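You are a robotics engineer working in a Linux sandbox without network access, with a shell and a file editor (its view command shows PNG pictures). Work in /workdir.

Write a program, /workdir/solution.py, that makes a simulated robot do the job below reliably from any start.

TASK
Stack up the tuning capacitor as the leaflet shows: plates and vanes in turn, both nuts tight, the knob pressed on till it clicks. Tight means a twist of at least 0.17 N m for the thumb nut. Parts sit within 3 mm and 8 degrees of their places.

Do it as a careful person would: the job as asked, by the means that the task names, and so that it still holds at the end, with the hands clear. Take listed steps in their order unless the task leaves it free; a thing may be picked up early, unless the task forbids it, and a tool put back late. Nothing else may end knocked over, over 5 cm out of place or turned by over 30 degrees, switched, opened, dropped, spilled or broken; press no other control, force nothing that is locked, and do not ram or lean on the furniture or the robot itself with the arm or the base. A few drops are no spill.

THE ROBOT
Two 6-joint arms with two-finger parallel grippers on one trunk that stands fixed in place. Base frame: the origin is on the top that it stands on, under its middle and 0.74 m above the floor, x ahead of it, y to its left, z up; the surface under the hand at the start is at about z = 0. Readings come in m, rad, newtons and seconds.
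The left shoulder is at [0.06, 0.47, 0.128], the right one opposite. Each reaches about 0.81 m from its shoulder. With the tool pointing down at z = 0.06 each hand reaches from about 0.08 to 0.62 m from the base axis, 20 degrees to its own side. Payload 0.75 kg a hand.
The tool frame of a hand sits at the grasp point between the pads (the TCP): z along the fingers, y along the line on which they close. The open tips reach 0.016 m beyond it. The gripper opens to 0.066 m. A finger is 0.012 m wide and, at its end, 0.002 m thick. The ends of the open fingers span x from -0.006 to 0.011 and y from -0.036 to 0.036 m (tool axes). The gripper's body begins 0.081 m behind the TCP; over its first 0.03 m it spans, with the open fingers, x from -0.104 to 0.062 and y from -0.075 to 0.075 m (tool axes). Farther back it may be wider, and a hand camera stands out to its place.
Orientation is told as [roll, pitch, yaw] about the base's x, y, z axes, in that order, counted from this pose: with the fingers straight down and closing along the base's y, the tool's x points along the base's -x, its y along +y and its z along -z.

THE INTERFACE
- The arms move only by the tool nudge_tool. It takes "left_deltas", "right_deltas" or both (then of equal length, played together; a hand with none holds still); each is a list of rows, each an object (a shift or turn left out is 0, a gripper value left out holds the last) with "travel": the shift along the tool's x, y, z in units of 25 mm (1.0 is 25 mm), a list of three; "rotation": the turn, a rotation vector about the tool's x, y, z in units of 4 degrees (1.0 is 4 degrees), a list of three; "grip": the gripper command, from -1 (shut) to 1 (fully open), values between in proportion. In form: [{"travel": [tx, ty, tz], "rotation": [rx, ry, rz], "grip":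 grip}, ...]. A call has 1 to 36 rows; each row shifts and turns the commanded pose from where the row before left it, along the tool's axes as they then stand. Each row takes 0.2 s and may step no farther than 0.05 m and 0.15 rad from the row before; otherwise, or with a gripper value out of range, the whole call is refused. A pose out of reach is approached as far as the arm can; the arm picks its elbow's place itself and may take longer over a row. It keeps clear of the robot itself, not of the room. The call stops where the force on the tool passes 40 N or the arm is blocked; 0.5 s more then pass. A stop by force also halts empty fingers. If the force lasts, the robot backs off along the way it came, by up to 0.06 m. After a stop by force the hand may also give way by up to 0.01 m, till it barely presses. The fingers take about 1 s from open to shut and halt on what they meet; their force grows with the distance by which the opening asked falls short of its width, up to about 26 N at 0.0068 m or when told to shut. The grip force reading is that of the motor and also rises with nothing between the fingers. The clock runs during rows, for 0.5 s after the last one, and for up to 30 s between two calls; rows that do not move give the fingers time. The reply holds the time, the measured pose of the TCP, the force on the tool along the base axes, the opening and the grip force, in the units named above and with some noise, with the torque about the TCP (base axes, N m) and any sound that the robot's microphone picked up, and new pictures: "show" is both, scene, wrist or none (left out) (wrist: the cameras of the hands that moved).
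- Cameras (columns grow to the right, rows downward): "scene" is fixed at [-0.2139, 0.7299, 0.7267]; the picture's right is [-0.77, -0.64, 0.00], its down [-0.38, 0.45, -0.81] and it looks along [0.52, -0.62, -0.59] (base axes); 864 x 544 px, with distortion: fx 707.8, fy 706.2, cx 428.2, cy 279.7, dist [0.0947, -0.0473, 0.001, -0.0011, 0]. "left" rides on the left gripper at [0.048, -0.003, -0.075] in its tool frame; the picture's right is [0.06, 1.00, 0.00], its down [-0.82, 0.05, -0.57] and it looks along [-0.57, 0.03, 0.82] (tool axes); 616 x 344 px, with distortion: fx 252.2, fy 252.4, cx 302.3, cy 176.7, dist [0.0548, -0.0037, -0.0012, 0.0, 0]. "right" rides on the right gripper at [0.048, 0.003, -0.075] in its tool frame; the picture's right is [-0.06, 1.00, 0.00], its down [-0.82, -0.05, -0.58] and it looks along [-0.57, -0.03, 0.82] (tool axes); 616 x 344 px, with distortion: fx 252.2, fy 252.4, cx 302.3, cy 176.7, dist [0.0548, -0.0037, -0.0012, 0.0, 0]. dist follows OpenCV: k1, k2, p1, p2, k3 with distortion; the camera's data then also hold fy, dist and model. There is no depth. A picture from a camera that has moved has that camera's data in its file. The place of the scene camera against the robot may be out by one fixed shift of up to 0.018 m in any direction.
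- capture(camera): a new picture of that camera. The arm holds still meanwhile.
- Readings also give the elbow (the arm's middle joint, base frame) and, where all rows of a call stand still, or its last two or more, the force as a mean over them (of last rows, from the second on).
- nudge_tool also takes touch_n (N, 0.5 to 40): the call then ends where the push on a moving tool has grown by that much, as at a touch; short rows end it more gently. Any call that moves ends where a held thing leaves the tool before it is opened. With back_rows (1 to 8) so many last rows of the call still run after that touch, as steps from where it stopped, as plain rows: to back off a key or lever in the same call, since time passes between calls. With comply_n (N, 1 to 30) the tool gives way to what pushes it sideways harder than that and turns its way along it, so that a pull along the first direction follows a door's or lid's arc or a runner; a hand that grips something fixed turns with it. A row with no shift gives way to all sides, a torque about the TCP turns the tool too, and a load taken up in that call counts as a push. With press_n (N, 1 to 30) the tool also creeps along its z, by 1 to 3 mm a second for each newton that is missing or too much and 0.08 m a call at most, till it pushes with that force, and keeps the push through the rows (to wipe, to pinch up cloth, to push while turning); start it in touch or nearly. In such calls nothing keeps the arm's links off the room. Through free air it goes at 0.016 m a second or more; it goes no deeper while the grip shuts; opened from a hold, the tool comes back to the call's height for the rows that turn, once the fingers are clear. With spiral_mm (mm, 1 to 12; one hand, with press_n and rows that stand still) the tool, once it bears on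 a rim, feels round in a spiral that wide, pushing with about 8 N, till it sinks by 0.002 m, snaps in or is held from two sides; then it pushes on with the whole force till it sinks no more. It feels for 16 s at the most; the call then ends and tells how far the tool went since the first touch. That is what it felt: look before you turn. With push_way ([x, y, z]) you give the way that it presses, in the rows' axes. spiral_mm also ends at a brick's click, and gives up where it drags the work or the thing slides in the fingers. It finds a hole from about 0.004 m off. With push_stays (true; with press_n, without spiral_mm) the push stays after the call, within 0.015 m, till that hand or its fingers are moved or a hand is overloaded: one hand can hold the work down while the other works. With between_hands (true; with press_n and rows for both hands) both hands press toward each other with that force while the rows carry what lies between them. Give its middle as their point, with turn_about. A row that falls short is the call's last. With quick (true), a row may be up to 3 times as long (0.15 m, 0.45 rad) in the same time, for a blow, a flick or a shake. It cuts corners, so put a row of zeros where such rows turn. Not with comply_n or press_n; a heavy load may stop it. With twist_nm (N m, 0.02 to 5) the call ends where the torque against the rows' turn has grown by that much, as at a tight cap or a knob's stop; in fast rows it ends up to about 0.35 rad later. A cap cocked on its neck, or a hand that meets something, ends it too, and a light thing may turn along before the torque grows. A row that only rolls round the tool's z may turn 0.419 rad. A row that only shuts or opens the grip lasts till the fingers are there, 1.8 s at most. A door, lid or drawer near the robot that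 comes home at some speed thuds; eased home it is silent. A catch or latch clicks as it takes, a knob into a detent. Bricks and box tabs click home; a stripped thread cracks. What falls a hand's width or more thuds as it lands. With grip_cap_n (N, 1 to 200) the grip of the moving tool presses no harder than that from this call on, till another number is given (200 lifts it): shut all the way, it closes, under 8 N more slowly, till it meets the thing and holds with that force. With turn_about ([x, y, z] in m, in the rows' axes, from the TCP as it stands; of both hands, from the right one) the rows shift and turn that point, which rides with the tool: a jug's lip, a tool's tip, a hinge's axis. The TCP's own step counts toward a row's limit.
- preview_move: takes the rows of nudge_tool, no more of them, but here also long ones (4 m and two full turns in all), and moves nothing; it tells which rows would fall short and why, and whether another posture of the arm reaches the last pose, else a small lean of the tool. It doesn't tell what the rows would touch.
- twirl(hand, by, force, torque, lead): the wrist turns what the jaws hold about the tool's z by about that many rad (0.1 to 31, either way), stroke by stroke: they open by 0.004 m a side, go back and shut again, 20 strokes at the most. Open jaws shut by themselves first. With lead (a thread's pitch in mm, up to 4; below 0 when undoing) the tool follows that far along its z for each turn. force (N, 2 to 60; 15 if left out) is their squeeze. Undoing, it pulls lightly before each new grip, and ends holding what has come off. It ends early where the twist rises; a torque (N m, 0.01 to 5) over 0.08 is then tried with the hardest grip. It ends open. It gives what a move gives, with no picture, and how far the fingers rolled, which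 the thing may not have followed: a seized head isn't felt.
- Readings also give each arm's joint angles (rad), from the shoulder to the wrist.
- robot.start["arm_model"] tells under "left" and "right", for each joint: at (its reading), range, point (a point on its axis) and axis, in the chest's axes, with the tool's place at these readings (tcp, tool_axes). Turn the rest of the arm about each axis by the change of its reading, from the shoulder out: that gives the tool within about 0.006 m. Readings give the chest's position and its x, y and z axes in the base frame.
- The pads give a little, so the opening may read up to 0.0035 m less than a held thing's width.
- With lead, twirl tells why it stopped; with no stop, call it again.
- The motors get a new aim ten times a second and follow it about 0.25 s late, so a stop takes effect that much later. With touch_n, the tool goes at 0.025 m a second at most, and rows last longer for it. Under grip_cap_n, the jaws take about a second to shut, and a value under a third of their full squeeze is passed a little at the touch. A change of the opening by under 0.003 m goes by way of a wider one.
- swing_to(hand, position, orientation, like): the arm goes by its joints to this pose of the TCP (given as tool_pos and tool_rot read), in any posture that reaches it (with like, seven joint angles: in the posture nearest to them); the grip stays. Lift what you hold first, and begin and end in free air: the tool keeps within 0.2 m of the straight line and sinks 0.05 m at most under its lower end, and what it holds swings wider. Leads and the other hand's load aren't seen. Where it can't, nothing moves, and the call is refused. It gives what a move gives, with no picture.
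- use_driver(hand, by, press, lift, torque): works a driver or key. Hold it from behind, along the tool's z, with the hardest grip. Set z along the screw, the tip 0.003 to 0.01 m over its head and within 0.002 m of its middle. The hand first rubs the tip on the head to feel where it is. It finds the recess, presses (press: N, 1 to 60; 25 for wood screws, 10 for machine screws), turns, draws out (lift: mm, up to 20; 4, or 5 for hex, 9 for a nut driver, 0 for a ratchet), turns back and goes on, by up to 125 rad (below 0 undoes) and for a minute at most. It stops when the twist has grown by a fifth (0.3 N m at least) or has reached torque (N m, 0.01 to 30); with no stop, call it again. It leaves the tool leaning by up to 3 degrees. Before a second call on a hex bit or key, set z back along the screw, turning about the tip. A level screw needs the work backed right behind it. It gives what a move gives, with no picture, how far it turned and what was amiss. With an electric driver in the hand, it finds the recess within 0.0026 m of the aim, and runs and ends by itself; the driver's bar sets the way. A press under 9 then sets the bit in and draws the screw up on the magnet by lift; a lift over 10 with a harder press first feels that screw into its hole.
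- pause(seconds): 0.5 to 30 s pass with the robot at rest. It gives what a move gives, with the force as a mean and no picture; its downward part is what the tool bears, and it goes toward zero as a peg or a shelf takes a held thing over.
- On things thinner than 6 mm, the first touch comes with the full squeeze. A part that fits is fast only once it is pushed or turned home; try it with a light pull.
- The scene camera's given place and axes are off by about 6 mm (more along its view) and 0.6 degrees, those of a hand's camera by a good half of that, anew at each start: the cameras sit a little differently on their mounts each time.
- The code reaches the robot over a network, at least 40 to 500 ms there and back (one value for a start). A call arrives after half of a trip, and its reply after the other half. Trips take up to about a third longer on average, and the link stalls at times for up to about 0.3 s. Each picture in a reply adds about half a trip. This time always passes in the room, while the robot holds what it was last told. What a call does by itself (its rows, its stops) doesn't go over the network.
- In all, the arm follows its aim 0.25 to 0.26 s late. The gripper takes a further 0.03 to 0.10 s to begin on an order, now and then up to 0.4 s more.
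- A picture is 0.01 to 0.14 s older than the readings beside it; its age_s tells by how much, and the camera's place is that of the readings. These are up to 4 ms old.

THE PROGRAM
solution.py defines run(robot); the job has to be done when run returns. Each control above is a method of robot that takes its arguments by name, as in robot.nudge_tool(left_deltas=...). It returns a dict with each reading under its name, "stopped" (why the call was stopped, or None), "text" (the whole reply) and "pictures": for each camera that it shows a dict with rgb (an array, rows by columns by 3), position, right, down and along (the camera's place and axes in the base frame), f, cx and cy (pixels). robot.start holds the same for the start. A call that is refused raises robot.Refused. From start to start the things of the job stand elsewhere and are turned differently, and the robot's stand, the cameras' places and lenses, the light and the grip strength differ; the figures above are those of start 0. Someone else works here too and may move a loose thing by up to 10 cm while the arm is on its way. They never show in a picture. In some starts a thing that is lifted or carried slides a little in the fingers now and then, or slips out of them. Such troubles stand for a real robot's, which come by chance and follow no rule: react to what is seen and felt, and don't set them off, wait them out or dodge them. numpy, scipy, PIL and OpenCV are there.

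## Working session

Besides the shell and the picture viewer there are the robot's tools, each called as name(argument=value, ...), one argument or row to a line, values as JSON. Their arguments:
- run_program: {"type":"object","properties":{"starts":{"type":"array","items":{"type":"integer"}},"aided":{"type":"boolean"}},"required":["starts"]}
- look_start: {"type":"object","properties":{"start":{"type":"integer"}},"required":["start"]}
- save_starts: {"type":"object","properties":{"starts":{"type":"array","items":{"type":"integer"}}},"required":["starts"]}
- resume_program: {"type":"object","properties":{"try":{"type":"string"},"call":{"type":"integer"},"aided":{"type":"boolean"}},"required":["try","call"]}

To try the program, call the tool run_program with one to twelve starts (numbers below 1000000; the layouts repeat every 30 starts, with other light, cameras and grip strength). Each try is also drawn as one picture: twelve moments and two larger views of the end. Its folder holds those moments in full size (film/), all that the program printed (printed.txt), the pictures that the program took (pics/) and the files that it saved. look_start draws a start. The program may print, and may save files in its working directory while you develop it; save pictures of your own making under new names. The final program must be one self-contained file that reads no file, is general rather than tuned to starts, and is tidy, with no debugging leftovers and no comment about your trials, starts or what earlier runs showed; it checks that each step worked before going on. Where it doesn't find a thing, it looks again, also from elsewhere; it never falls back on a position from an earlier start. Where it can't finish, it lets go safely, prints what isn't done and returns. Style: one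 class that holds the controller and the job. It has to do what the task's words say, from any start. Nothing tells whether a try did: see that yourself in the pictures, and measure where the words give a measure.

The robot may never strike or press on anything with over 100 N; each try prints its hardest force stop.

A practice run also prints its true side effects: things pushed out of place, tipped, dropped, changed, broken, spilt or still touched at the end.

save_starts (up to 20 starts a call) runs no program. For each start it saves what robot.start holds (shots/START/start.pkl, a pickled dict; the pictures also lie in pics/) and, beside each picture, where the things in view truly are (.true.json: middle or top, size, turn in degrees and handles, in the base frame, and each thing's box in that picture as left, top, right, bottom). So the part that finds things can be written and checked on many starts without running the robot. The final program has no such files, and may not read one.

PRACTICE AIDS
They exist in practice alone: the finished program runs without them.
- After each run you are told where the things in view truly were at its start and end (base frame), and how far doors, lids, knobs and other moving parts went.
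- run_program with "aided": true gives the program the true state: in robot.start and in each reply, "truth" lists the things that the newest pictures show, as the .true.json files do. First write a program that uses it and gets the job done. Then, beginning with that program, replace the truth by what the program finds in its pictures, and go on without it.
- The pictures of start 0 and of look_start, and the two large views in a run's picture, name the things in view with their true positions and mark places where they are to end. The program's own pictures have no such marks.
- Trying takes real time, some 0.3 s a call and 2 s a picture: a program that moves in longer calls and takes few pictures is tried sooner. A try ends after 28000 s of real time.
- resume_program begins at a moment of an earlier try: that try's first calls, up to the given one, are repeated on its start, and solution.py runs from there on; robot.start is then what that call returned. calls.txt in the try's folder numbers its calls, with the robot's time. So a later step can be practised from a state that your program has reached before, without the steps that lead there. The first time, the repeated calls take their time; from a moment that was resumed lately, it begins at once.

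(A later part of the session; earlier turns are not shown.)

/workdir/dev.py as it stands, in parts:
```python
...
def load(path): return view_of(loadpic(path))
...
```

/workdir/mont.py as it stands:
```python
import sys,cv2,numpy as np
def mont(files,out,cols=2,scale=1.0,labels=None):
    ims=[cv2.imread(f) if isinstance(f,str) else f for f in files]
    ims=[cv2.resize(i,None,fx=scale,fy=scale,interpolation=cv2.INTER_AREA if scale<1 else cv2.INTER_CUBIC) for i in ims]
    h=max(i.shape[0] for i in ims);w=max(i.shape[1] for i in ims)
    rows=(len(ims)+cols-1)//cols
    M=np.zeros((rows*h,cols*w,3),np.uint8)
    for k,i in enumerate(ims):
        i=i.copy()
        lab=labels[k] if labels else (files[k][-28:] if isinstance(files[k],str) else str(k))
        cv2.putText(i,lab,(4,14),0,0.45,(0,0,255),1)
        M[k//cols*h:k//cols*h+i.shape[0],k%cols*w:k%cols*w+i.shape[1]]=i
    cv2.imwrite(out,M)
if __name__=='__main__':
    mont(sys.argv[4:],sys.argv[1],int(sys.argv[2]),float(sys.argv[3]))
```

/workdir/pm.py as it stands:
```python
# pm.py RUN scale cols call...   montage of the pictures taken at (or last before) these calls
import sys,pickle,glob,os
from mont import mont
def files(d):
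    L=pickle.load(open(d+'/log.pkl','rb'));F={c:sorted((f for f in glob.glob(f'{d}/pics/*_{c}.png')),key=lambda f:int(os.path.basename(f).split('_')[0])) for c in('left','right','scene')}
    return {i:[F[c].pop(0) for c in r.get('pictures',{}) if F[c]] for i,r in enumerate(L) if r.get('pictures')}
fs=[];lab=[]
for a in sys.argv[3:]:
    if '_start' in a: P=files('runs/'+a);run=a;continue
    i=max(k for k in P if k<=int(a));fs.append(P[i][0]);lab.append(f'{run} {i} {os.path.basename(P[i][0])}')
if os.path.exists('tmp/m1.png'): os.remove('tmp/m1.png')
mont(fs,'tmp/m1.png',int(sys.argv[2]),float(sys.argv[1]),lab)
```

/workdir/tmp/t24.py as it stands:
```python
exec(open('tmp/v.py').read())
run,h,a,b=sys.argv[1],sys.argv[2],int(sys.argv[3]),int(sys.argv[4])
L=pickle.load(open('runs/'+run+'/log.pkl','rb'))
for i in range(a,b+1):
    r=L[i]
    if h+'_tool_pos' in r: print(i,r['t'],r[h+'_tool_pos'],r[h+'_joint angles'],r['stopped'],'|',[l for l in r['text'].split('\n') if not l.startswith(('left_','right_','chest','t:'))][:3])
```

run_program(
  starts=[42,43,46,47,51,55,56,59],
  aided=true,
)

```text
start 42: the program ran to its end; ended at 1292 s after 468 calls; force stops 0; side effects: none; picture: runs/028_start42/film.png
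truly, at the start (base frame, m): capacitor base middle [0.298, 0.062, 0.051], turned -91.0 degrees; notched plate middle [0.284, 0.432, 0.017], turned -46.0 degrees; notched plate middle [0.243, 0.307, 0.022], turned 169.0 degrees; notched plate middle [0.205, 0.182, 0.012], turned -2.0 degrees; notched plate middle [0.436, 0.371, 0.021], turned -92.0 degrees; ceramic end plate middle [0.378, 0.226, 0.02], turned -4.0 degrees; brass vane middle [0.426, 0.081, 0.006], turned -169.0 degrees; brass vane middle [0.416, -0.143, 0.015], turned 98.0 degrees; brass vane middle [0.124, 0.085, 0.006], turned 160.0 degrees; brass vane middle [0.318, -0.176, 0.015], turned 91.0 degrees; red collar middle [0.508, -0.283, 0.005], turned -8.0 degrees; thumb nut middle [0.089, -0.144, 0.007], turned 152.0 degrees; thumb nut middle [0.137, -0.279, 0.007], turned -32.0 degrees; fluted black knob middle [0.152, -0.045, 0.01], turned 172.0 degrees; vane board middle [0.32, -0.21, 0.005], turned -90.0 degrees; plate board middle [0.312, 0.306, 0.008], turned -94.0 degrees
truly, at the end (base frame, m): capacitor base middle [0.244, 0.001, 0.051], turned -93.0 degrees; notched plate middle [0.257, 0.0, 0.053], turned -93.0 degrees; notched plate middle [0.257, 0.0, 0.029], turned -93.0 degrees; notched plate middle [0.257, 0.001, 0.064], turned -93.0 degrees; notched plate middle [0.257, 0.0, 0.041], turned -93.0 degrees; ceramic end plate middle [0.244, 0.001, 0.074], turned -93.0 degrees; brass vane middle [0.231, -0.012, 0.053], turned -92.0 degrees; brass vane middle [0.23, -0.012, 0.064], turned -93.0 degrees; brass vane middle [0.231, -0.012, 0.029], turned -93.0 degrees; brass vane middle [0.23, -0.012, 0.041], turned -93.0 degrees; red collar middle [0.231, 0.002, 0.083], turned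 102.0 degrees; thumb nut middle [0.26, 0.048, 0.085], turned -37.0 degrees; thumb nut middle [0.255, -0.047, 0.085], turned -155.0 degrees; fluted black knob middle [0.232, 0.002, 0.1], turned -131.0 degrees; blue test lead middle [0.319, -0.41, 0.003]; plate board middle [0.316, 0.315, 0.008], turned -97.0 degrees
The capacitor is stacked, both nuts are tight and the knob has clicked.

start 43: the program ran to its end; ended at 1070 s after 293 calls; force stops 0; side effects: none; picture: runs/028_start43/film.png
truly, at the start (base frame, m): capacitor base middle [0.35, 0.005, 0.051], turned -90.0 degrees; notched plate middle [0.412, 0.436, 0.008], turned -21.0 degrees; notched plate middle [0.182, 0.064, 0.006], turned -175.0 degrees; notched plate middle [0.201, 0.149, 0.01], turned -24.0 degrees; notched plate middle [0.277, 0.356, 0.019], turned 5.0 degrees; ceramic end plate middle [0.385, 0.167, 0.02], turned 123.0 degrees; brass vane middle [0.471, -0.12, 0.007], turned -133.0 degrees; brass vane middle [0.219, -0.207, 0.01], turned 87.0 degrees; brass vane middle [0.318, -0.301, 0.015], turned -86.0 degrees; brass vane middle [0.048, -0.29, 0.006], turned -135.0 degrees; red collar middle [0.377, -0.123, 0.005], turned 41.0 degrees; thumb nut middle [0.168, -0.042, 0.007], turned -137.0 degrees; thumb nut middle [0.2, -0.133, 0.007], turned 78.0 degrees; fluted black knob middle [0.272, -0.127, 0.015], turned -15.0 degrees; vane board middle [0.37, -0.26, 0.005], turned -90.0 degrees; leaflet middle [0.63, 0.005, 0.133], turned -90.0 degrees
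truly, at the end (base frame, m): capacitor base middle [0.352, -0.005, 0.051], turned -89.0 degrees; notched plate middle [0.365, -0.004, 0.041], turned -89.0 degrees; notched plate middle [0.365, -0.005, 0.029], turned -89.0 degrees; notched plate middle [0.338, 0.008, 0.071], turned -77.0 degrees; notched plate middle [0.365, -0.004, 0.053], turned -89.0 degrees; ceramic end plate middle [0.385, 0.167, 0.02], turned 123.0 degrees; brass vane middle [0.34, -0.019, 0.029], turned -88.0 degrees; brass vane middle [0.218, -0.208, 0.006], turned 89.0 degrees; brass vane middle [0.34, -0.02, 0.041], turned -89.0 degrees; brass vane middle [0.34, -0.02, 0.053], turned -89.0 degrees; red collar middle [0.377, -0.123, 0.005], turned 41.0 degrees; thumb nut middle [0.168, -0.042, 0.007], turned -137.0 degrees; thumb nut middle [0.2, -0.133, 0.007], turned 78.0 degrees; fluted black knob middle [0.272, -0.127, 0.015], turned -15.0 degrees; blue plug middle [0.246, -0.432, 0.007], turned -90.0 degrees; blue test lead middle [0.37, -0.46, 0.003]
Not done: no plate was found; still to go on: plate, vane, end plate, collar, thumb nut, thumb nut, knob

start 46: the program ran to its end; ended at 1148 s after 424 calls; force stops 0; side effects: none; picture: runs/028_start46/film.png
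truly, at the start (base frame, m): capacitor base middle [0.391, 0.051, 0.051], turned 83.0 degrees; notched plate middle [0.243, 0.141, 0.006], turned -162.0 degrees; notched plate middle [0.21, 0.491, 0.019], turned 93.0 degrees; notched plate middle [0.142, 0.282, 0.015], turned -8.0 degrees; notched plate middle [0.423, 0.431, 0.019], turned 80.0 degrees; ceramic end plate middle [0.374, 0.324, 0.02], turned 178.0 degrees; brass vane middle [0.531, -0.246, 0.006], turned -66.0 degrees; brass vane middle [0.193, 0.039, 0.006], turned 84.0 degrees; brass vane middle [0.308, -0.142, 0.015], turned -15.0 degrees; brass vane middle [0.101, -0.264, 0.006], turned -172.0 degrees; red collar middle [0.096, 0.112, 0.005], turned 68.0 degrees; thumb nut middle [0.269, 0.016, 0.007], turned -143.0 degrees; thumb nut middle [0.142, -0.122, 0.007], turned 25.0 degrees; fluted black knob middle [0.126, -0.345, 0.01], turned 85.0 degrees; vane board middle [0.32, -0.21, 0.005], turned -90.0 degrees; leaflet middle [0.588, 0.091, 0.133], turned -88.0 degrees
truly, at the end (base frame, m): capacitor base middle [0.295, -0.003, 0.051], turned 83.0 degrees; notched plate middle [0.281, -0.001, 0.029], turned 83.0 degrees; notched plate middle [0.281, -0.002, 0.065], turned 83.0 degrees; notched plate middle [0.281, -0.001, 0.041], turned 83.0 degrees; notched plate middle [0.281, -0.001, 0.053], turned 83.0 degrees; ceramic end plate middle [0.294, -0.003, 0.074], turned 83.0 degrees; brass vane middle [0.309, 0.009, 0.029], turned 83.0 degrees; brass vane middle [0.309, 0.009, 0.041], turned 82.0 degrees; brass vane middle [0.309, 0.009, 0.053], turned 83.0 degrees; brass vane middle [0.309, 0.009, 0.064], turned 80.0 degrees; red collar middle [0.307, -0.005, 0.083], turned 88.0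 degrees; thumb nut middle [0.287, 0.046, 0.085], turned 109.0 degrees; thumb nut middle [0.275, -0.049, 0.085], turned -74.0 degrees; fluted black knob middle [0.307, -0.005, 0.1], turned 83.0 degrees; blue test lead middle [0.319, -0.41, 0.003]; yellow test lead middle [0.322, 0.49, 0.003]
The capacitor is stacked, both nuts are tight and the knob has clicked.

start 47: the program ran to its end; ended at 1232 s after 441 calls; force stops 0; side effects: none; picture: runs/028_start47/film.png
truly, at the start (base frame, m): capacitor base middle [0.297, -0.013, 0.051], turned 92.0 degrees; notched plate middle [0.194, 0.36, 0.018], turned -150.0 degrees; notched plate middle [0.337, 0.396, 0.008], turned -152.0 degrees; notched plate middle [0.253, 0.169, 0.015], turned 74.0 degrees; notched plate middle [0.404, 0.272, 0.021], turned 135.0 degrees; ceramic end plate middle [0.132, -0.095, 0.004], turned 130.0 degrees; brass vane middle [0.42, -0.156, 0.006], turned 19.0 degrees; brass vane middle [0.178, -0.29, 0.015], turned 28.0 degrees; brass vane middle [0.286, -0.269, 0.015], turned -90.0 degrees; brass vane middle [0.282, -0.363, 0.015], turned 57.0 degrees; red collar middle [0.258, -0.14, 0.005], turned -7.0 degrees; thumb nut middle [0.169, -0.004, 0.007], turned 104.0 degrees; thumb nut middle [0.406, -0.011, 0.007], turned -76.0 degrees; fluted black knob middle [0.305, -0.167, 0.01], turned 80.0 degrees; vane board middle [0.296, -0.33, 0.005], turned -90.0 degrees; leaflet middle [0.583, -0.118, 0.133], turned -87.0 degrees
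truly, at the end (base frame, m): capacitor base middle [0.297, -0.013, 0.051], turned 92.0 degrees; notched plate middle [0.283, -0.013, 0.064], turned 92.0 degrees; notched plate middle [0.284, -0.013, 0.053], turned 92.0 degrees; notched plate middle [0.283, -0.013, 0.041], turned 92.0 degrees; notched plate middle [0.283, -0.013, 0.029], turned 92.0 degrees; ceramic end plate middle [0.296, -0.013, 0.074], turned -88.0 degrees; brass vane middle [0.309, 0.001, 0.053], turned 92.0 degrees; brass vane middle [0.309, 0.001, 0.064], turned 92.0 degrees; thumb nut middle [0.284, -0.062, 0.085], turned -26.0 degrees; thumb nut middle [0.281, 0.034, 0.085], turned -131.0 degrees; fluted black knob middle [0.309, -0.013, 0.1], turned 83.0 degrees; yellow test lead middle [0.32, 0.421, 0.003]; vane board middle [0.296, -0.33, 0.005], turned -90.0 degrees; blue test lead middle [0.319, -0.51, 0.003]; red test lead middle [0.319, 0.53, 0.003]; blue plug middle [0.196, -0.483, 0.007], turned -90.0 degrees
The capacitor is stacked, both nuts are tight and the knob has clicked.

start 51: the program ran to its end; ended at 1605 s after 573 calls; force stops 0; side effects: none; picture: runs/028_start51/film.png
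truly, at the start (base frame, m): capacitor base middle [0.373, 0.009, 0.051], turned -117.0 degrees; notched plate middle [0.219, 0.326, 0.015], turned 25.0 degrees; notched plate middle [0.188, 0.101, 0.006], turned -60.0 degrees; notched plate middle [0.299, 0.197, 0.022], turned 0.0 degrees; notched plate middle [0.456, 0.341, 0.021], turned -138.0 degrees; ceramic end plate middle [0.305, 0.426, 0.013], turned 0.0 degrees; brass vane middle [0.418, -0.13, 0.01], turned 89.0 degrees; brass vane middle [0.565, -0.289, 0.006], turned 63.0 degrees; brass vane middle [0.164, -0.228, 0.006], turned -109.0 degrees; brass vane middle [0.344, -0.237, 0.015], turned 40.0 degrees; red collar middle [0.173, -0.079, 0.005], turned -89.0 degrees; thumb nut middle [0.325, -0.124, 0.007], turned 67.0 degrees; thumb nut middle [0.268, -0.379, 0.016], turned 129.0 degrees; fluted black knob middle [0.468, -0.386, 0.017], turned -83.0 degrees; plate board middle [0.37, 0.277, 0.008], turned -90.0 degrees; vane board middle [0.37, -0.26, 0.005], turned -90.0 degrees
truly, at the end (base frame, m): capacitor base middle [0.312, -0.001, 0.051], turned -103.0 degrees; notched plate middle [0.325, -0.004, 0.064], turned -103.0 degrees; notched plate middle [0.325, -0.005, 0.029], turned -103.0 degrees; notched plate middle [0.325, -0.005, 0.041], turned -103.0 degrees; notched plate middle [0.325, -0.004, 0.053], turned -103.0 degrees; ceramic end plate middle [0.312, -0.001, 0.074], turned -103.0 degrees; brass vane middle [0.296, -0.012, 0.053], turned -103.0 degrees; brass vane middle [0.297, -0.012, 0.064], turned -103.0 degrees; brass vane middle [0.297, -0.012, 0.029], turned -103.0 degrees; brass vane middle [0.297, -0.012, 0.041], turned -102.0 degrees; red collar middle [0.3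, 0.002, 0.083], turned -72.0 degrees; thumb nut middle [0.315, -0.051, 0.085], turned 124.0 degrees; thumb nut middle [0.336, 0.043, 0.085], turned 37.0 degrees; fluted black knob middle [0.3, 0.001, 0.1], turned -11.0 degrees; yellow plug middle [0.246, 0.443, 0.007], turned -90.0 degrees; blue plug middle [0.246, -0.432, 0.007], turned -90.0 degrees
The capacitor is stacked, both nuts are tight and the knob has clicked.

start 55: the program ran to its end; ended at 1215 s after 435 calls; force stops 0; side effects: none; picture: runs/028_start55/film.png
truly, at the start (base frame, m): capacitor base middle [0.28, -0.04, 0.051], turned 169.0 degrees; notched plate middle [0.216, 0.275, 0.015], turned 140.0 degrees; notched plate middle [0.339, 0.289, 0.019], turned 87.0 degrees; notched plate middle [0.458, 0.294, 0.013], turned -90.0 degrees; notched plate middle [0.184, 0.126, 0.006], turned -75.0 degrees; ceramic end plate middle [0.434, 0.12, 0.013], turned 85.0 degrees; brass vane middle [0.399, -0.455, 0.015], turned 17.0 degrees; brass vane middle [0.445, -0.165, 0.006], turned -157.0 degrees; brass vane middle [0.213, -0.194, 0.006], turned 3.0 degrees; brass vane middle [0.5, -0.488, 0.01], turned -2.0 degrees; red collar middle [0.474, -0.375, 0.014], turned -99.0 degrees; thumb nut middle [0.16, -0.348, 0.007], turned 139.0 degrees; thumb nut middle [0.305, -0.349, 0.016], turned -71.0 degrees; fluted black knob middle [0.241, -0.415, 0.019], turned 156.0 degrees; red test lead middle [0.369, 0.48, 0.003]; yellow test lead middle [0.37, 0.37, 0.003]
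truly, at the end (base frame, m): capacitor base middle [0.275, -0.033, 0.051], turned 173.0 degrees; notched plate middle [0.273, -0.046, 0.041], turned 173.0 degrees; notched plate middle [0.274, -0.046, 0.029], turned 173.0 degrees; notched plate middle [0.274, -0.046, 0.064], turned 173.0 degrees; notched plate middle [0.273, -0.046, 0.053], turned 173.0 degrees; ceramic end plate middle [0.275, -0.033, 0.074], turned 173.0 degrees; brass vane middle [0.263, -0.019, 0.041], turned 173.0 degrees; brass vane middle [0.263, -0.019, 0.029], turned 173.0 degrees; brass vane middle [0.263, -0.019, 0.053], turned 173.0 degrees; brass vane middle [0.263, -0.019, 0.064], turned 173.0 degrees; red collar middle [0.277, -0.02, 0.083], turned -79.0 degrees; thumb nut middle [0.226, -0.041, 0.085], turned 47.0 degrees; thumb nut middle [0.321, -0.052, 0.085], turned 162.0 degrees; fluted black knob middle [0.277, -0.021, 0.1], turned -152.0 degrees; vane board middle [0.349, -0.38, 0.005], turned -91.0 degrees; yellow plug middle [0.246, 0.397, 0.007], turned -90.0 degrees
The capacitor is stacked, both nuts are tight and the knob has clicked.

start 56: the program ran to its end; ended at 1218 s after 440 calls; force stops 0; side effects: none; picture: runs/028_start56/film.png
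truly, at the start (base frame, m): capacitor base middle [0.141, -0.083, 0.051], turned 86.0 degrees; notched plate middle [0.411, 0.182, 0.017], turned -7.0 degrees; notched plate middle [0.339, 0.299, 0.012], turned 76.0 degrees; notched plate middle [0.184, 0.095, 0.021], turned 156.0 degrees; notched plate middle [0.228, 0.335, 0.011], turned -150.0 degrees; ceramic end plate middle [0.341, 0.095, 0.02], turned 0.0 degrees; brass vane middle [0.376, -0.303, 0.015], turned 104.0 degrees; brass vane middle [0.427, -0.393, 0.008], turned -4.0 degrees; brass vane middle [0.053, -0.286, 0.006], turned -175.0 degrees; brass vane middle [0.246, -0.403, 0.015], turned -9.0 degrees; red collar middle [0.494, -0.494, 0.005], turned 100.0 degrees; thumb nut middle [0.372, -0.181, 0.007], turned -112.0 degrees; thumb nut middle [0.203, -0.207, 0.007], turned -49.0 degrees; fluted black knob middle [0.265, -0.274, 0.019], turned 150.0 degrees; red test lead middle [0.269, 0.48, 0.003]; yellow test lead middle [0.269, 0.37, 0.003]
truly, at the end (base frame, m): capacitor base middle [0.173, -0.086, 0.051], turned 86.0 degrees; notched plate middle [0.159, -0.085, 0.064], turned 86.0 degrees; notched plate middle [0.159, -0.085, 0.053], turned 86.0 degrees; notched plate middle [0.159, -0.085, 0.029], turned 86.0 degrees; notched plate middle [0.159, -0.085, 0.041], turned 86.0 degrees; ceramic end plate middle [0.171, -0.086, 0.074], turned 86.0 degrees; brass vane middle [0.186, -0.072, 0.041], turned 86.0 degrees; brass vane middle [0.186, -0.072, 0.053], turned 86.0 degrees; brass vane middle [0.186, -0.072, 0.064], turned 86.0 degrees; thumb nut middle [0.162, -0.037, 0.085], turned 174.0 degrees; thumb nut middle [0.156, -0.133, 0.085], turned -170.0 degrees; fluted black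 knob middle [0.185, -0.086, 0.1], turned 178.0 degrees; vane board middle [0.271, -0.36, 0.005], turned -90.0 degrees; yellow test lead middle [0.271, 0.369, 0.005]; red test lead middle [0.269, 0.48, 0.003]; blue test lead middle [0.269, -0.56, 0.003]
The capacitor is stacked, both nuts are tight and the knob has clicked.

start 59: the program ran to its end; ended at 1032 s after 302 calls; force stops 0; side effects: none; picture: runs/028_start59/film.png
truly, at the start (base frame, m): capacitor base middle [0.149, 0.034, 0.051], turned 73.0 degrees; notched plate middle [0.283, 0.427, 0.019], turned -31.0 degrees; notched plate middle [0.306, -0.006, 0.006], turned -143.0 degrees; notched plate middle [0.177, 0.228, 0.016], turned 14.0 degrees; notched plate middle [0.458, 0.448, 0.012], turned 130.0 degrees; ceramic end plate middle [0.356, 0.261, 0.019], turned -95.0 degrees; brass vane middle [0.4, 0.124, 0.006], turned 114.0 degrees; brass vane middle [0.502, -0.237, 0.006], turned -101.0 degrees; brass vane middle [0.284, -0.169, 0.015], turned 152.0 degrees; brass vane middle [0.249, -0.312, 0.015], turned -15.0 degrees; red collar middle [0.36, -0.007, 0.005], turned -40.0 degrees; thumb nut middle [0.394, -0.338, 0.011], turned -172.0 degrees; thumb nut middle [0.146, -0.226, 0.007], turned -42.0 degrees; fluted black knob middle [0.113, -0.121, 0.01], turned 126.0 degrees; vane board middle [0.32, -0.21, 0.005], turned -90.0 degrees; leaflet middle [0.58, 0.055, 0.133], turned -90.0 degrees
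truly, at the end (base frame, m): capacitor base middle [0.18, 0.007, 0.051], turned 64.0 degrees; notched plate middle [0.168, 0.012, 0.041], turned 63.0 degrees; notched plate middle [0.168, 0.013, 0.053], turned 64.0 degrees; notched plate middle [0.167, 0.013, 0.029], turned 64.0 degrees; notched plate middle [0.183, -0.01, 0.079], turned 60.0 degrees; ceramic end plate middle [0.358, 0.262, 0.019], turned -96.0 degrees; brass vane middle [0.197, 0.014, 0.053], turned 64.0 degrees; brass vane middle [0.502, -0.237, 0.006], turned -101.0 degrees; brass vane middle [0.197, 0.014, 0.041], turned 63.0 degrees; brass vane middle [0.196, 0.014, 0.029], turned 64.0 degrees; red collar middle [0.36, -0.008, 0.005], turned -40.0 degrees; thumb nut middle [0.395, -0.338, 0.011], turned -174.0 degrees; thumb nut middle [0.146, -0.226, 0.007], turned -42.0 degrees; fluted black knob middle [0.113, -0.121, 0.01], turned 126.0 degrees; blue test lead middle [0.319, -0.41, 0.003]; plate board middle [0.322, 0.321, 0.008], turned -90.0 degrees
Not done: the plate could not be put on; still to go on: plate, vane, end plate, collar, thumb nut, thumb nut, knob
```

```bash
cd /workdir; python3 st.py $(ls runs | grep ^028_); python3 - <<'E'
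import json,glob
for s in range(30):
    T={}
    for f in sorted(glob.glob(f'/workdir/shots/{s}/pics/*.true.json')):
        for t in json.load(open(f))['things']: T[(t['name'],tuple(t['centre']))]=t
    o=[(t['name'][:9],t['tilt']) for t in T.values() if t.get('tilt',0)>60]
    if o: print(s,o)
E
grep -h "TRUTH" runs/028_start47/trace.txt | tail -5 | cut -c1-200
```

```text
028_start42 BccfPULLcc| 0pl@49/216:gpo| 1va@68/269:gpo| 2pl@85/315:gpo| 3va@101/358:gpo| 4pl@122/413:gpo| 5va@139/457:gpo| 6pl@156/496:G0+g[slip]L+fgpo| 7va@197/618:gpo| 8en@216/671:gpD+gpo| 9co@255/763:gD+gpo| 10th@287/840:gpssssssssttTo| 11th@362/1030:gD+gpsssssssttTo| 12kn@442/1234:gpo END 1292s
028_start43 BccfPULLcc| 0pl@47/215:gpo| 1va@63/260:gpo| 2pl@79/296:gpo| 3va@100/347:gpo| 4pl@118/388:gpo| 5va@135/429:gpo| 6pl@153/473:g[slip]L+fg[slip]LoooccoooLf+L+fffL+fffffff END 1070s
028_start46 BccfgDPULLcc| 0pl@68/268:gpo| 1va@84/317:gpo| 2pl@101/359:gpo| 3va@121/412:gpo| 4pl@138/453:gpo| 5va@155/495:gpo| 6pl@172/535:gD+gpo| 7va@200/606:gpo| 8en@220/654:gpo| 9co@238/696:gpo| 10th@261/747:gpsssssssTTo| 11th@323/902:gpssssssstTo| 12kn@386/1057:gD+gpooo END 1148s
028_start47 Bccf| 0pl@31/128:G54+gpo| 1va@53/206:gpo| 2pl@73/252:G53+X+gpo| 3va@98/313:gpo| 4pl@116/355:X+gpo| 5va@136/416:gpo| 6pl@155/461:gD+gpo| 7va@185/534:gpo| 8en@203/575:L+fg[slip]LoooccoooLf+gpo| 9co@263/811:gpo| 10th@280/847:gpsssssssttto| 11th@341/1002:gD+gpsssssssttTo| 12kn@418/1184:gpo END 1232s
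028_start51 BccfPULLcBcc| 0pl@65/290:gpo| 1va@81/334:g[slip]L+gpo| 2pl@112/409:gpo| 3va@129/450:gpo| 4pl@150/504:gpo| 5va@172/558:gpo| 6pl@191/607:gpo| 7va@208/650:fgpo| 8en@230/716:gpo| 9co@256/778:G0+L+!fg!po| 10th@296/916:gD+gpppppsssssssttto| 11th@410/1192:gppppsssssssTtTo| 12kn@513/1443:gppppoooooo END 1605s
028_start55 BccfPULLcc| 0pl@47/232:gpo| 1va@72/299:gpo| 2pl@91/346:G55+gpo| 3va@118/414:gpo| 4pl@136/461:gpo| 5va@152/502:gpo| 6pl@169/545:gppo| 7va@197/617:gpo| 8en@214/662:gpo| 9co@233/708:gpo| 10th@254/757:gpsssssssttto| 11th@322/935:X+gD+gpsssssssttTo| 12kn@398/1133:gD+gpo END 1215s
028_start56 BccfPULLcc| 0pl@47/220:gpo| 1va@65/271:L+gpo| 2pl@87/324:gpo| 3va@107/376:gpo| 4pl@126/422:gpo| 5va@146/471:gpo| 6pl@164/515:gD+gpo| 7va@192/587:fgpo| 8en@216/663:gpo| 9co@236/712:gpo| 10th@258/765:gpD+gpssssssssttto| 11th@341/976:gppsssssssttto| 12kn@407/1148:gD+gpo END 1217s
028_start59 B!ccfPULLcc| 0pl@52/227:gpo| 1va@68/268:gpo| 2pl@86/309:gpo| 3va@107/360:gpo| 4pl@125/402:g[slip]L+gpo| 5va@152/465:gpo| 6pl@168/497:fg[slip]L+fg[slip]LoooccoooLffff!fffffooo END 1032s
7 [('thumb nut', 180)]
11 [('thumb nut', 90)]
13 [('blue plug', 90)]
14 [('red colla', 180)]
28 [('red colla', 90)]
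263 811s TRUTH ((brass v [309.0 1.0 65.0] 92.00 0) (ceramic [296.0 -13.0 75.0] -88.00 179))
280 847s TRUTH ((ceramic [296.0 -13.0 75.0] -88.00 179) (red col [309.0 -13.0 84.0] -65.00 1))
341 1002s TRUTH ((red col [309.0 -13.0 84.0] -65.00 0) (thumb n [285.0 -62.0 85.0] -41.00 0))
418 1184s TRUTH ((thumb n [284.0 -62.0 85.0] -26.00 0) (thumb n [281.0 34.0 85.0] -131.00 0))
436 1224s TRUTH ((thumb n [281.0 34.0 85.0] -131.00 0) (fluted  [309.0 -13.0 100.0] 83.00 0))
```

```bash
cd /workdir; f(){ awk -v a=$2 -v b=$3 '$1>=a && $1<=b' runs/$1/trace.txt | grep -v " locate \| found [^p]\| grasp \(left\|right\)" | sed -e 's/; the commanded pose.*//; s/\(SEAT.*\) (.*/\1/' | cut -c1-130; echo; }; f 028_start43 153 200;  f 028_start59 168 225; python3 tmp/t24.py 028_start43 left 160 162 | cut -c1-150
```

```text
153 473s below (0.84 215 [-0.4 -0.5 -0.1 -4.1 2.2 0.9])
153 473s SEAT vane 0.79 148 [-0.5 0.0 0.1 -13.6 2.7 12.1] 0.0592
153 473s TRUTH ((notched [365.0 -4.0 53.0] -89.00 0) (brass v [340.0 -19.0 53.0] -89.00 1))
153 473s ===== 6 plate 0
158 487s settle 1 [-1.4 0.7 0.1]
159 490s at grasp [-0.0183 -0.0370 -0.0129] [1.1 0.2 -0.7 -9.2 4.7 5.3] (-1.10 1.70 10.80)
160 491s shut 0.0436 0.0443
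161 492s STOPPED stopped in row 4 (left hand): the held thing left the tool
161 492s LOST plate [0.1646 0.1558 0.0000]
164 498s ===== 6 plate 1
168 524s found plate 3 ((0.96 [0.1966 0.1374 0.0095]))
172 539s settle 1 [0.3 1.1 -0.7]
173 541s at grasp [0.1599 0.1077 0.0103] [-0.5 0.0 -0.5 0.8 -1.7 3.4] (-1.40 1.30 13.80)
174 542s shut 0.0436 0.0443
175 545s load (0.77 239 [-0.8 0.0 0.0 -4.8 6.7 -2.9])
176 549s STOPPED stopped in row 12 (left hand): the held thing left the tool
176 549s LOST plate [0.3641 0.0288 0.0000]
180 554s below (0.75 267 [0.3 0.1 -0.6 -2.1 1.5 -1.3])
180 554s SEAT plate 0.36 247 [0.2 -0.8 -2.4 -17.0 10.3 1.0] -0.21
184 572s below (0.85 195 [-0.3 1.2 -0.2 -1.7 0.7 -0.9])
184 572s SEAT plate 0.32 257 [-0.4 0.1 19.2 19.9 -16.4 -2.1] -0.0901
184 572s below (0.71 301 [-0.4 0.0 -0.2 0.9 0.1 -2.7])
184 572s SEAT plate 0.30 294 [0.0 -0.2 0.3 -1.6 8.0 -1.1] -0.29
186 584s base right (0.78 344 [-0.3 0.7 0.6 1.4 -0.9 -0.2])
188 598s base right (0.67 372 [0.2 -0.5 0.4 3.6 0.3 -5.9])
188 598s calibrated right [-0.5 0.3 0.4 -1.2 2.4 -0.3] [-1.1 -0.2 1.5] [0.4 -0.0 0.0 0.0 -0.0 -1.6]
190 610s base left (0.76 271 [0.3 -0.3 -0.8 1.0 2.6 3.9])
192 623s base left (0.71 390 [-0.1 0.1 -0.3 3.6 3.5 3.1])
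192 623s calibrated left [0.5 -0.4 0.4 -2.4 -0.3 2.9] [-3.2 0.2 2.2] [0.4 -0.0 0.0 0.0 -0.0 -1.6]
193 626s below (0.72 391 [0.2 -0.1 -0.3 2.0 1.7 1.0])
193 626s SEAT plate 0.32 294 [-0.1 0.2 -0.1 -11.2 18.8 -2.3] -0.27
197 646s below (0.88 198 [0.0 0.4 -0.5 -3.9 -1.9 1.5])
197 646s SEAT plate 0.33 258 [-0.4 0.3 19.0 39.0 -6.8 -0.4] -0.0932
197 646s below (0.71 337 [0.0 0.2 0.3 2.1 -0.2 -3.9])
197 646s SEAT plate 0.31 294 [-0.0 -0.1 -0.1 0.2 -1.9 -1.6] -0.28
197 646s LOST plate [0.3505 -0.0084 0.0000]

168 497s below (0.72 299 [-0.1 0.7 -0.2 0.2 2.1 0.1])
168 497s SEAT vane 0.80 143 [-0.3 0.1 -0.7 -7.5 4.7 -7.2] 0.0334
168 497s TRUTH ((notched [168.0 13.0 53.0] 63.00 0) (brass v [197.0 14.0 53.0] 64.00 0))
168 497s ===== 6 plate 0
172 527s found plate 3 ((0.91 [0.4711 0.4516 0.0131]))
177 544s settle 1 [-0.8999 -0.1778 -0.6413]
178 546s at grasp [-0.0078 -0.1680 -0.0425] [1.6 1.6 0.4 -2.2 1.9 -0.7] (-0.70 1.40 6.60)
179 548s shut 0.0437 0.0443
180 549s STOPPED stopped in row 4 (left hand): the held thing left the tool
180 549s LOST plate [0.4492 0.4808 0.0000]
183 555s ===== 6 plate 1
187 580s found plate 3 ((0.91 [0.4759 0.4555 0.0128]))
192 597s settle 1 [-1.5 -0.3 -0.6]
193 599s at grasp [0.0304 -0.1014 -0.0266] [1.8 0.7 -0.4 -1.6 0.3 -1.6] (0.50 1.20 10.30)
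194 600s shut 0.0437 0.0443
195 603s load (0.68 239 [-1.6 0.3 0.8 -7.4 3.2 -5.8])
196 608s STOPPED stopped in row 18 (left hand): the held thing left the tool
196 608s LOST plate [0.1851 0.0442 0.0000]
200 613s below (0.64 367 [0.0 0.6 -0.1 -2.6 -1.1 1.5])
200 613s SEAT plate 0.30 246 [-0.1 -0.0 -2.1 -2.7 0.4 7.4] -0.24
203 626s below (0.66 327 [-0.1 0.6 0.2 -1.6 -1.2 -0.9])
203 626s SEAT plate 0.37 264 [0.5 0.2 -1.8 -20.2 -16.2 -18.3] -0.26
203 626s below (0.48 300 [-0.2 -0.3 -0.4 -1.5 -1.5 12.5])
203 626s below (0.48 300 [-0.2 -0.3 -0.4 -1.5 -1.5 12.5])
203 626s SEAT plate 0.18 233 [-0.0 0.0 30.7 -13.1 6.7 -2.1] -0.24
205 638s base left (0.68 328 [0.2 0.1 -0.0 -4.7 -4.7 -0.6])
207 649s base left (0.52 304 [0.3 -0.6 0.7 11.1 -3.6 4.8])
207 649s calibrated left [0.9 0.1 0.0 -2.7 -0.8 -1.7] [0.8 -2.1 2.7] [0.2 0.0 0.0 0.0 -0.0 1.1]
210 665s base right (0.79 279 [-0.7 0.6 -0.6 2.2 2.3 -2.9])
212 677s base right (0.63 412 [0.5 0.1 0.0 2.5 2.9 2.9])
212 677s calibrated right [0.7 0.6 0.0 -3.3 0.2 1.1] [-2.1 5.2 0.4] [0.2 0.0 0.0 0.0 0.0 1.1]
213 681s below None
213 681s below None
213 681s SEAT plate 0.0000 0 [0.0000 -0.0000 0.0000 0.0000 0.0000 0.0000] -1.00
218 704s below (0.65 329 [-0.5 0.3 0.1 -3.2 1.7 0.0])
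218 704s SEAT plate 0.37 265 [0.5 0.3 -1.6 -16.0 -12.7 -21.2] -0.26
218 704s below (0.45 295 [-0.1 0.1 -0.5 -0.4 -0.9 16.1])
218 704s below (0.45 295 [-0.1 0.1 -0.5 -0.4 -0.9 16.1])
218 704s SEAT plate 0.15 222 [0.1 0.1 30.0 -25.8 1.8 3.8] -0.25
218 704s LOST plate [0.1833 0.0027 0.0000]
222 728s found plate 0 ()
222 728s found plate 0 ()

160 490.8 [0.1706, 0.1602, 0.0187] [1.306, 0.206, 0.0, 2.066, -0.154, 0.979, 0.977] None | ["left joints allow a turn about the tool's z of: [4.014, -
161 492.1 [0.169, 0.1562, 0.0358] [1.314, 0.175, 0.0, 2.042, -0.15, 1.028, 0.977] stopped in row 4 (left hand): the held thing left the tool; the comm
162 494.1 [0.1691, 0.1574, 0.0344] [1.312, 0.178, 0.0, 2.042, -0.152, 1.031, 0.976] None | ["left joints allow a turn about the tool's z of: [4.014, -
```

```bash
cd /workdir; python3 pm.py 0.75 4 028_start43 157 161 175 176 180 183 184 186 028_start59 176 180 195 196 200 202 203 205; grep -h " grasp left" runs/028_start43/trace.txt | awk '$1>=153 && $1<=172' | tr '\n' '|'; echo; grep -h " grasp left" runs/028_start59/trace.txt | awk '$1>=168 && $1<=192'| tr '\n' '|'; sed -n 1,122p src/e_parts.py
```

```text
153 473s grasp left 1 0.46 0.95 7.47|155 481s grasp left 1 0.46 0.91 7.51|168 524s grasp left 1 0.36 0.88 5.87|169 533s grasp left 1 0.37 0.55 6.05|
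172 527s grasp left 2 0.42 1.17 6.96|174 539s grasp left 2 0.48 0.66 7.90|187 580s grasp left 2 0.35 1.10 5.75|189 591s grasp left 2 0.39 0.58 6.39|

# ---------------------------------------------------------------- the parts, their grips and their seats

TIP = 17.3 * MM
POST_TOP, SHAFT_TOP, SQUARE_TOP, DECK, PITCH = 91.8 * MM, 102 * MM, 71 * MM, 22.8 * MM, 12 * MM


def grip_at(x, y, heading, width, tips, touch, cost=0.0, on_part=False):
    """A grip from above (mm): the tool's x along heading, the tips at one height and the contact at another."""
    return Record(T=pose(rot_z(heading + np.pi) @ DOWN, (x * MM, y * MM, tips * MM + TIP)), width=width * MM,
                  contact=TIP - (touch - tips) * MM, cost=cost, on_part=on_part)


def kind_of(name, shape, colour, grips, holes=((0, 0),), **traits):
    """A kind of part: how it looks, how it is gripped, where its holes are and how it wants handling."""
    points = shape.edges[:, :3] * MM
    middle = (points.min(0) + points.max(0)) / 2
    usual = dict(round=False, least_score=0.45, sure_score=0.45, most_lean=13 * DEG, aim_within=0.002, press=0.001,
                 plunge=0.017, started=0.004)
    return Record(name=name, shape=shape, colour=colour, points=points, middle=middle, grips=grips,
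                  radius=np.linalg.norm(points - middle, axis=1).max(),
                  holes=np.array([(x, y, 0) for x, y in holes]) * MM, **{**usual, **traits})


def round_kind(name, shape, colour, width, tips, touch, **traits):
    grips = [grip_at(0, 0, a, width, tips, touch) for a in np.arange(16) * np.pi / 8]
    return kind_of(name, shape, colour, grips, round=True, aim_within=0.0012, **traits)


def strip_grips(y, width, touch, places):
    """Grips across a plate; those from which the camera sees both holes cost least."""
    return [grip_at(side * x, y, heading, width, 0, touch, 0.3 * rank + 0.8 * (side * np.cos(heading) < 0))
            for rank, x in enumerate(places) for side in (-1, 1) for heading in (0, np.pi)]


POSTS = ((-POST_X, 0), (POST_X, 0))
PITCHES = np.r_[0, np.outer((8, 18, 30, 42, 54, 66, 80, 95, 115, 130, 142, 154, 170), (-1, 1)).ravel()] * DEG
WHITE, STEEL = ((0.2, 1.2), (0.12, 0.3), (-0.24, -0.04)), ((-0.45, 1.2), (0.13, 0.29), (-0.28, -0.06))
BRASS, BLACK = ((-0.5, 1.2), (0.15, 0.62), (0.22, 1.4)), ((-2.2, -0.45), (0.1, 0.36), (-0.24, 0.0))
RED, MIRRORING = ((-1.3, 0.3), (0.6, 1.6), (-0.25, 0.25)), ((-0.65, 1.2), (0.14, 0.28), (-0.28, 0.01))
BASE = kind_of('base', base_shape(), WHITE, [])
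BOSS_GRIPS = [grip_at(side * POST_X, 0, a, 16, 5.5, 9, 2 + 0.8 * abs(np.cos(a)), True)
              for side in (-1, 1) for a in np.arange(8) * np.pi / 4]
BLADE_GRIPS = [grip_at(14 * np.cos(a), 14 * np.sin(a), a + side * np.pi / 2, 51.9, 3.5, 9.3, abs(a) / 2)
               for a in np.arange(-60, 61, 15) * DEG for side in (-1, 1)]
PLATE = kind_of('plate', plate_shape(), STEEL, strip_grips(-0.45, 44.3, 3.7, (36, 27, 45)) + BOSS_GRIPS, POSTS,
                shallowest=0.0028, press=0.003)
END_PLATE = kind_of('end plate', end_plate_shape(), WHITE, strip_grips(-13, 54, 4, (26, 36, 14, 45)), POSTS,
                    shallowest=0.005, plunge=0.027, started=0.0135)
VANE = kind_of('vane', vane_shape(), BRASS, BLADE_GRIPS, shallowest=0.008)
COLLAR = round_kind('collar', round_shape(8.65, 0.5, 10, 3.27), RED, 17.7, 2, 6, shallowest=0.007, sure_score=0.6)
NUT = round_kind('thumb nut', nut_shape(), MIRRORING, 24.8, 3, 8, shallowest=0.009, sure_score=0.6, most_lean=5 * DEG,
                 plunge=0.014, started=0.003)
KNOB = round_kind('knob', round_shape(18.6, 0.5, 20, 0), BLACK, 37.4, 6, 13, shallowest=0.014, most_lean=6 * DEG, started=0.002)


def new_part(kind, T, score=0.0, spread=None):
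    return Record(kind=kind, T=T, score=score, spread=spread, views=[], tried=[], failures=0, refusals=0, sought=False)


def lowest_point(part):
    return apply(part.T, part.kind.points)[:, 2].min() - 0.0032 * (part.kind is PLATE)


def fingertips(width):
    return np.array([(x, side * width / 2, TIP) for x in (-0.0025, 0.008) for side in (-1, 1)])


def assembly_steps():
    """What goes on, in the leaflet's order: the kind, its seat in the base's frame, and the top of its pins."""
    posts, shaft = (0, POST_Y * MM), (0, SHAFT_Y * MM)
    steps = []
    for level in range(4):
        steps.append(Record(kind=PLATE, seat=shift(*posts, DECK + level * PITCH), mouth=POST_TOP))
        steps.append(Record(kind=VANE, seat=shift(*shaft, DECK + level * PITCH), mouth=SHAFT_TOP))
    top = DECK + 4 * PITCH
    steps.append(Record(kind=END_PLATE, seat=shift(*posts, top), mouth=SHAFT_TOP))
    steps.append(Record(kind=COLLAR, seat=shift(*shaft, top + 8 * MM), mouth=SHAFT_TOP))
    for side in (-1, 1):
        steps.append(Record(kind=NUT, seat=shift(side * POST_X * MM, POST_Y * MM, top + 8 * MM), mouth=POST_TOP))
    steps.append(Record(kind=KNOB, seat=shift(*shaft, top + 18 * MM), mouth=SHAFT_TOP))
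    return steps


def stacked_shape(steps):
    """The base, hidden in part by what has been put on it."""
    def grown(inside, x, y):
        return lambda u, v: inside(u - x, v - y) + 0.6

    shape = base_shape()
    for step in steps:
        x, y, z = step.seat[:3, 3] / MM
        shape.slabs += [(z0 + z, z1 + z, grown(inside, x, y)) for z0, z1, inside in step.kind.shape.slabs]
        shape.rods += [(u + x, v + y, r + 0.6, z0 + z, z1 + z, 0) for u, v, r, z0, z1, _ in step.kind.shape.rods]
    return shape


def pin_points():
    """Points along the axes of the posts and the shaft, in the base's frame."""
    pins = ((-POST_X, POST_Y, POST_TOP), (POST_X, POST_Y, POST_TOP), (0, SHAFT_Y, SHAFT_TOP))
    return np.vstack([np.linspace((x * MM, y * MM, DECK), (x * MM, y * MM, top - 2 * MM), 16) for x, y, top in pins])


PINS = pin_points()


# ---------------------------------------------------------------- the robot's own bulk

def hand_gap(T, width, points):
    """How near the fingers and the body of a hand at T come to these points."""
    x, y, z = (apply(inv(T), points) / MM).T
    y = np.abs(y) - width / 2 / MM
    levels = (-81, -52, -38, 17.3)
    finger = np.maximum.reduce([np.interp(z, levels, (-22, -28, -22.5, -2.5)) - x,
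                                x - np.interp(z, levels, (22, 26, 29, 8)),
                                y - np.interp(z, levels, (29, 29, 27, 2)), -y, z - 17.3])
    rail = np.maximum.reduce([np.abs(x) - 26, np.abs(y + width / 2 / MM) - 75, z + 78])
    camera = np.sqrt((x - 50) ** 2 + (y + width / 2 / MM) ** 2 + (z + 80) ** 2) - 14
    return np.minimum.reduce([finger, rail, camera]).min() * MM
```

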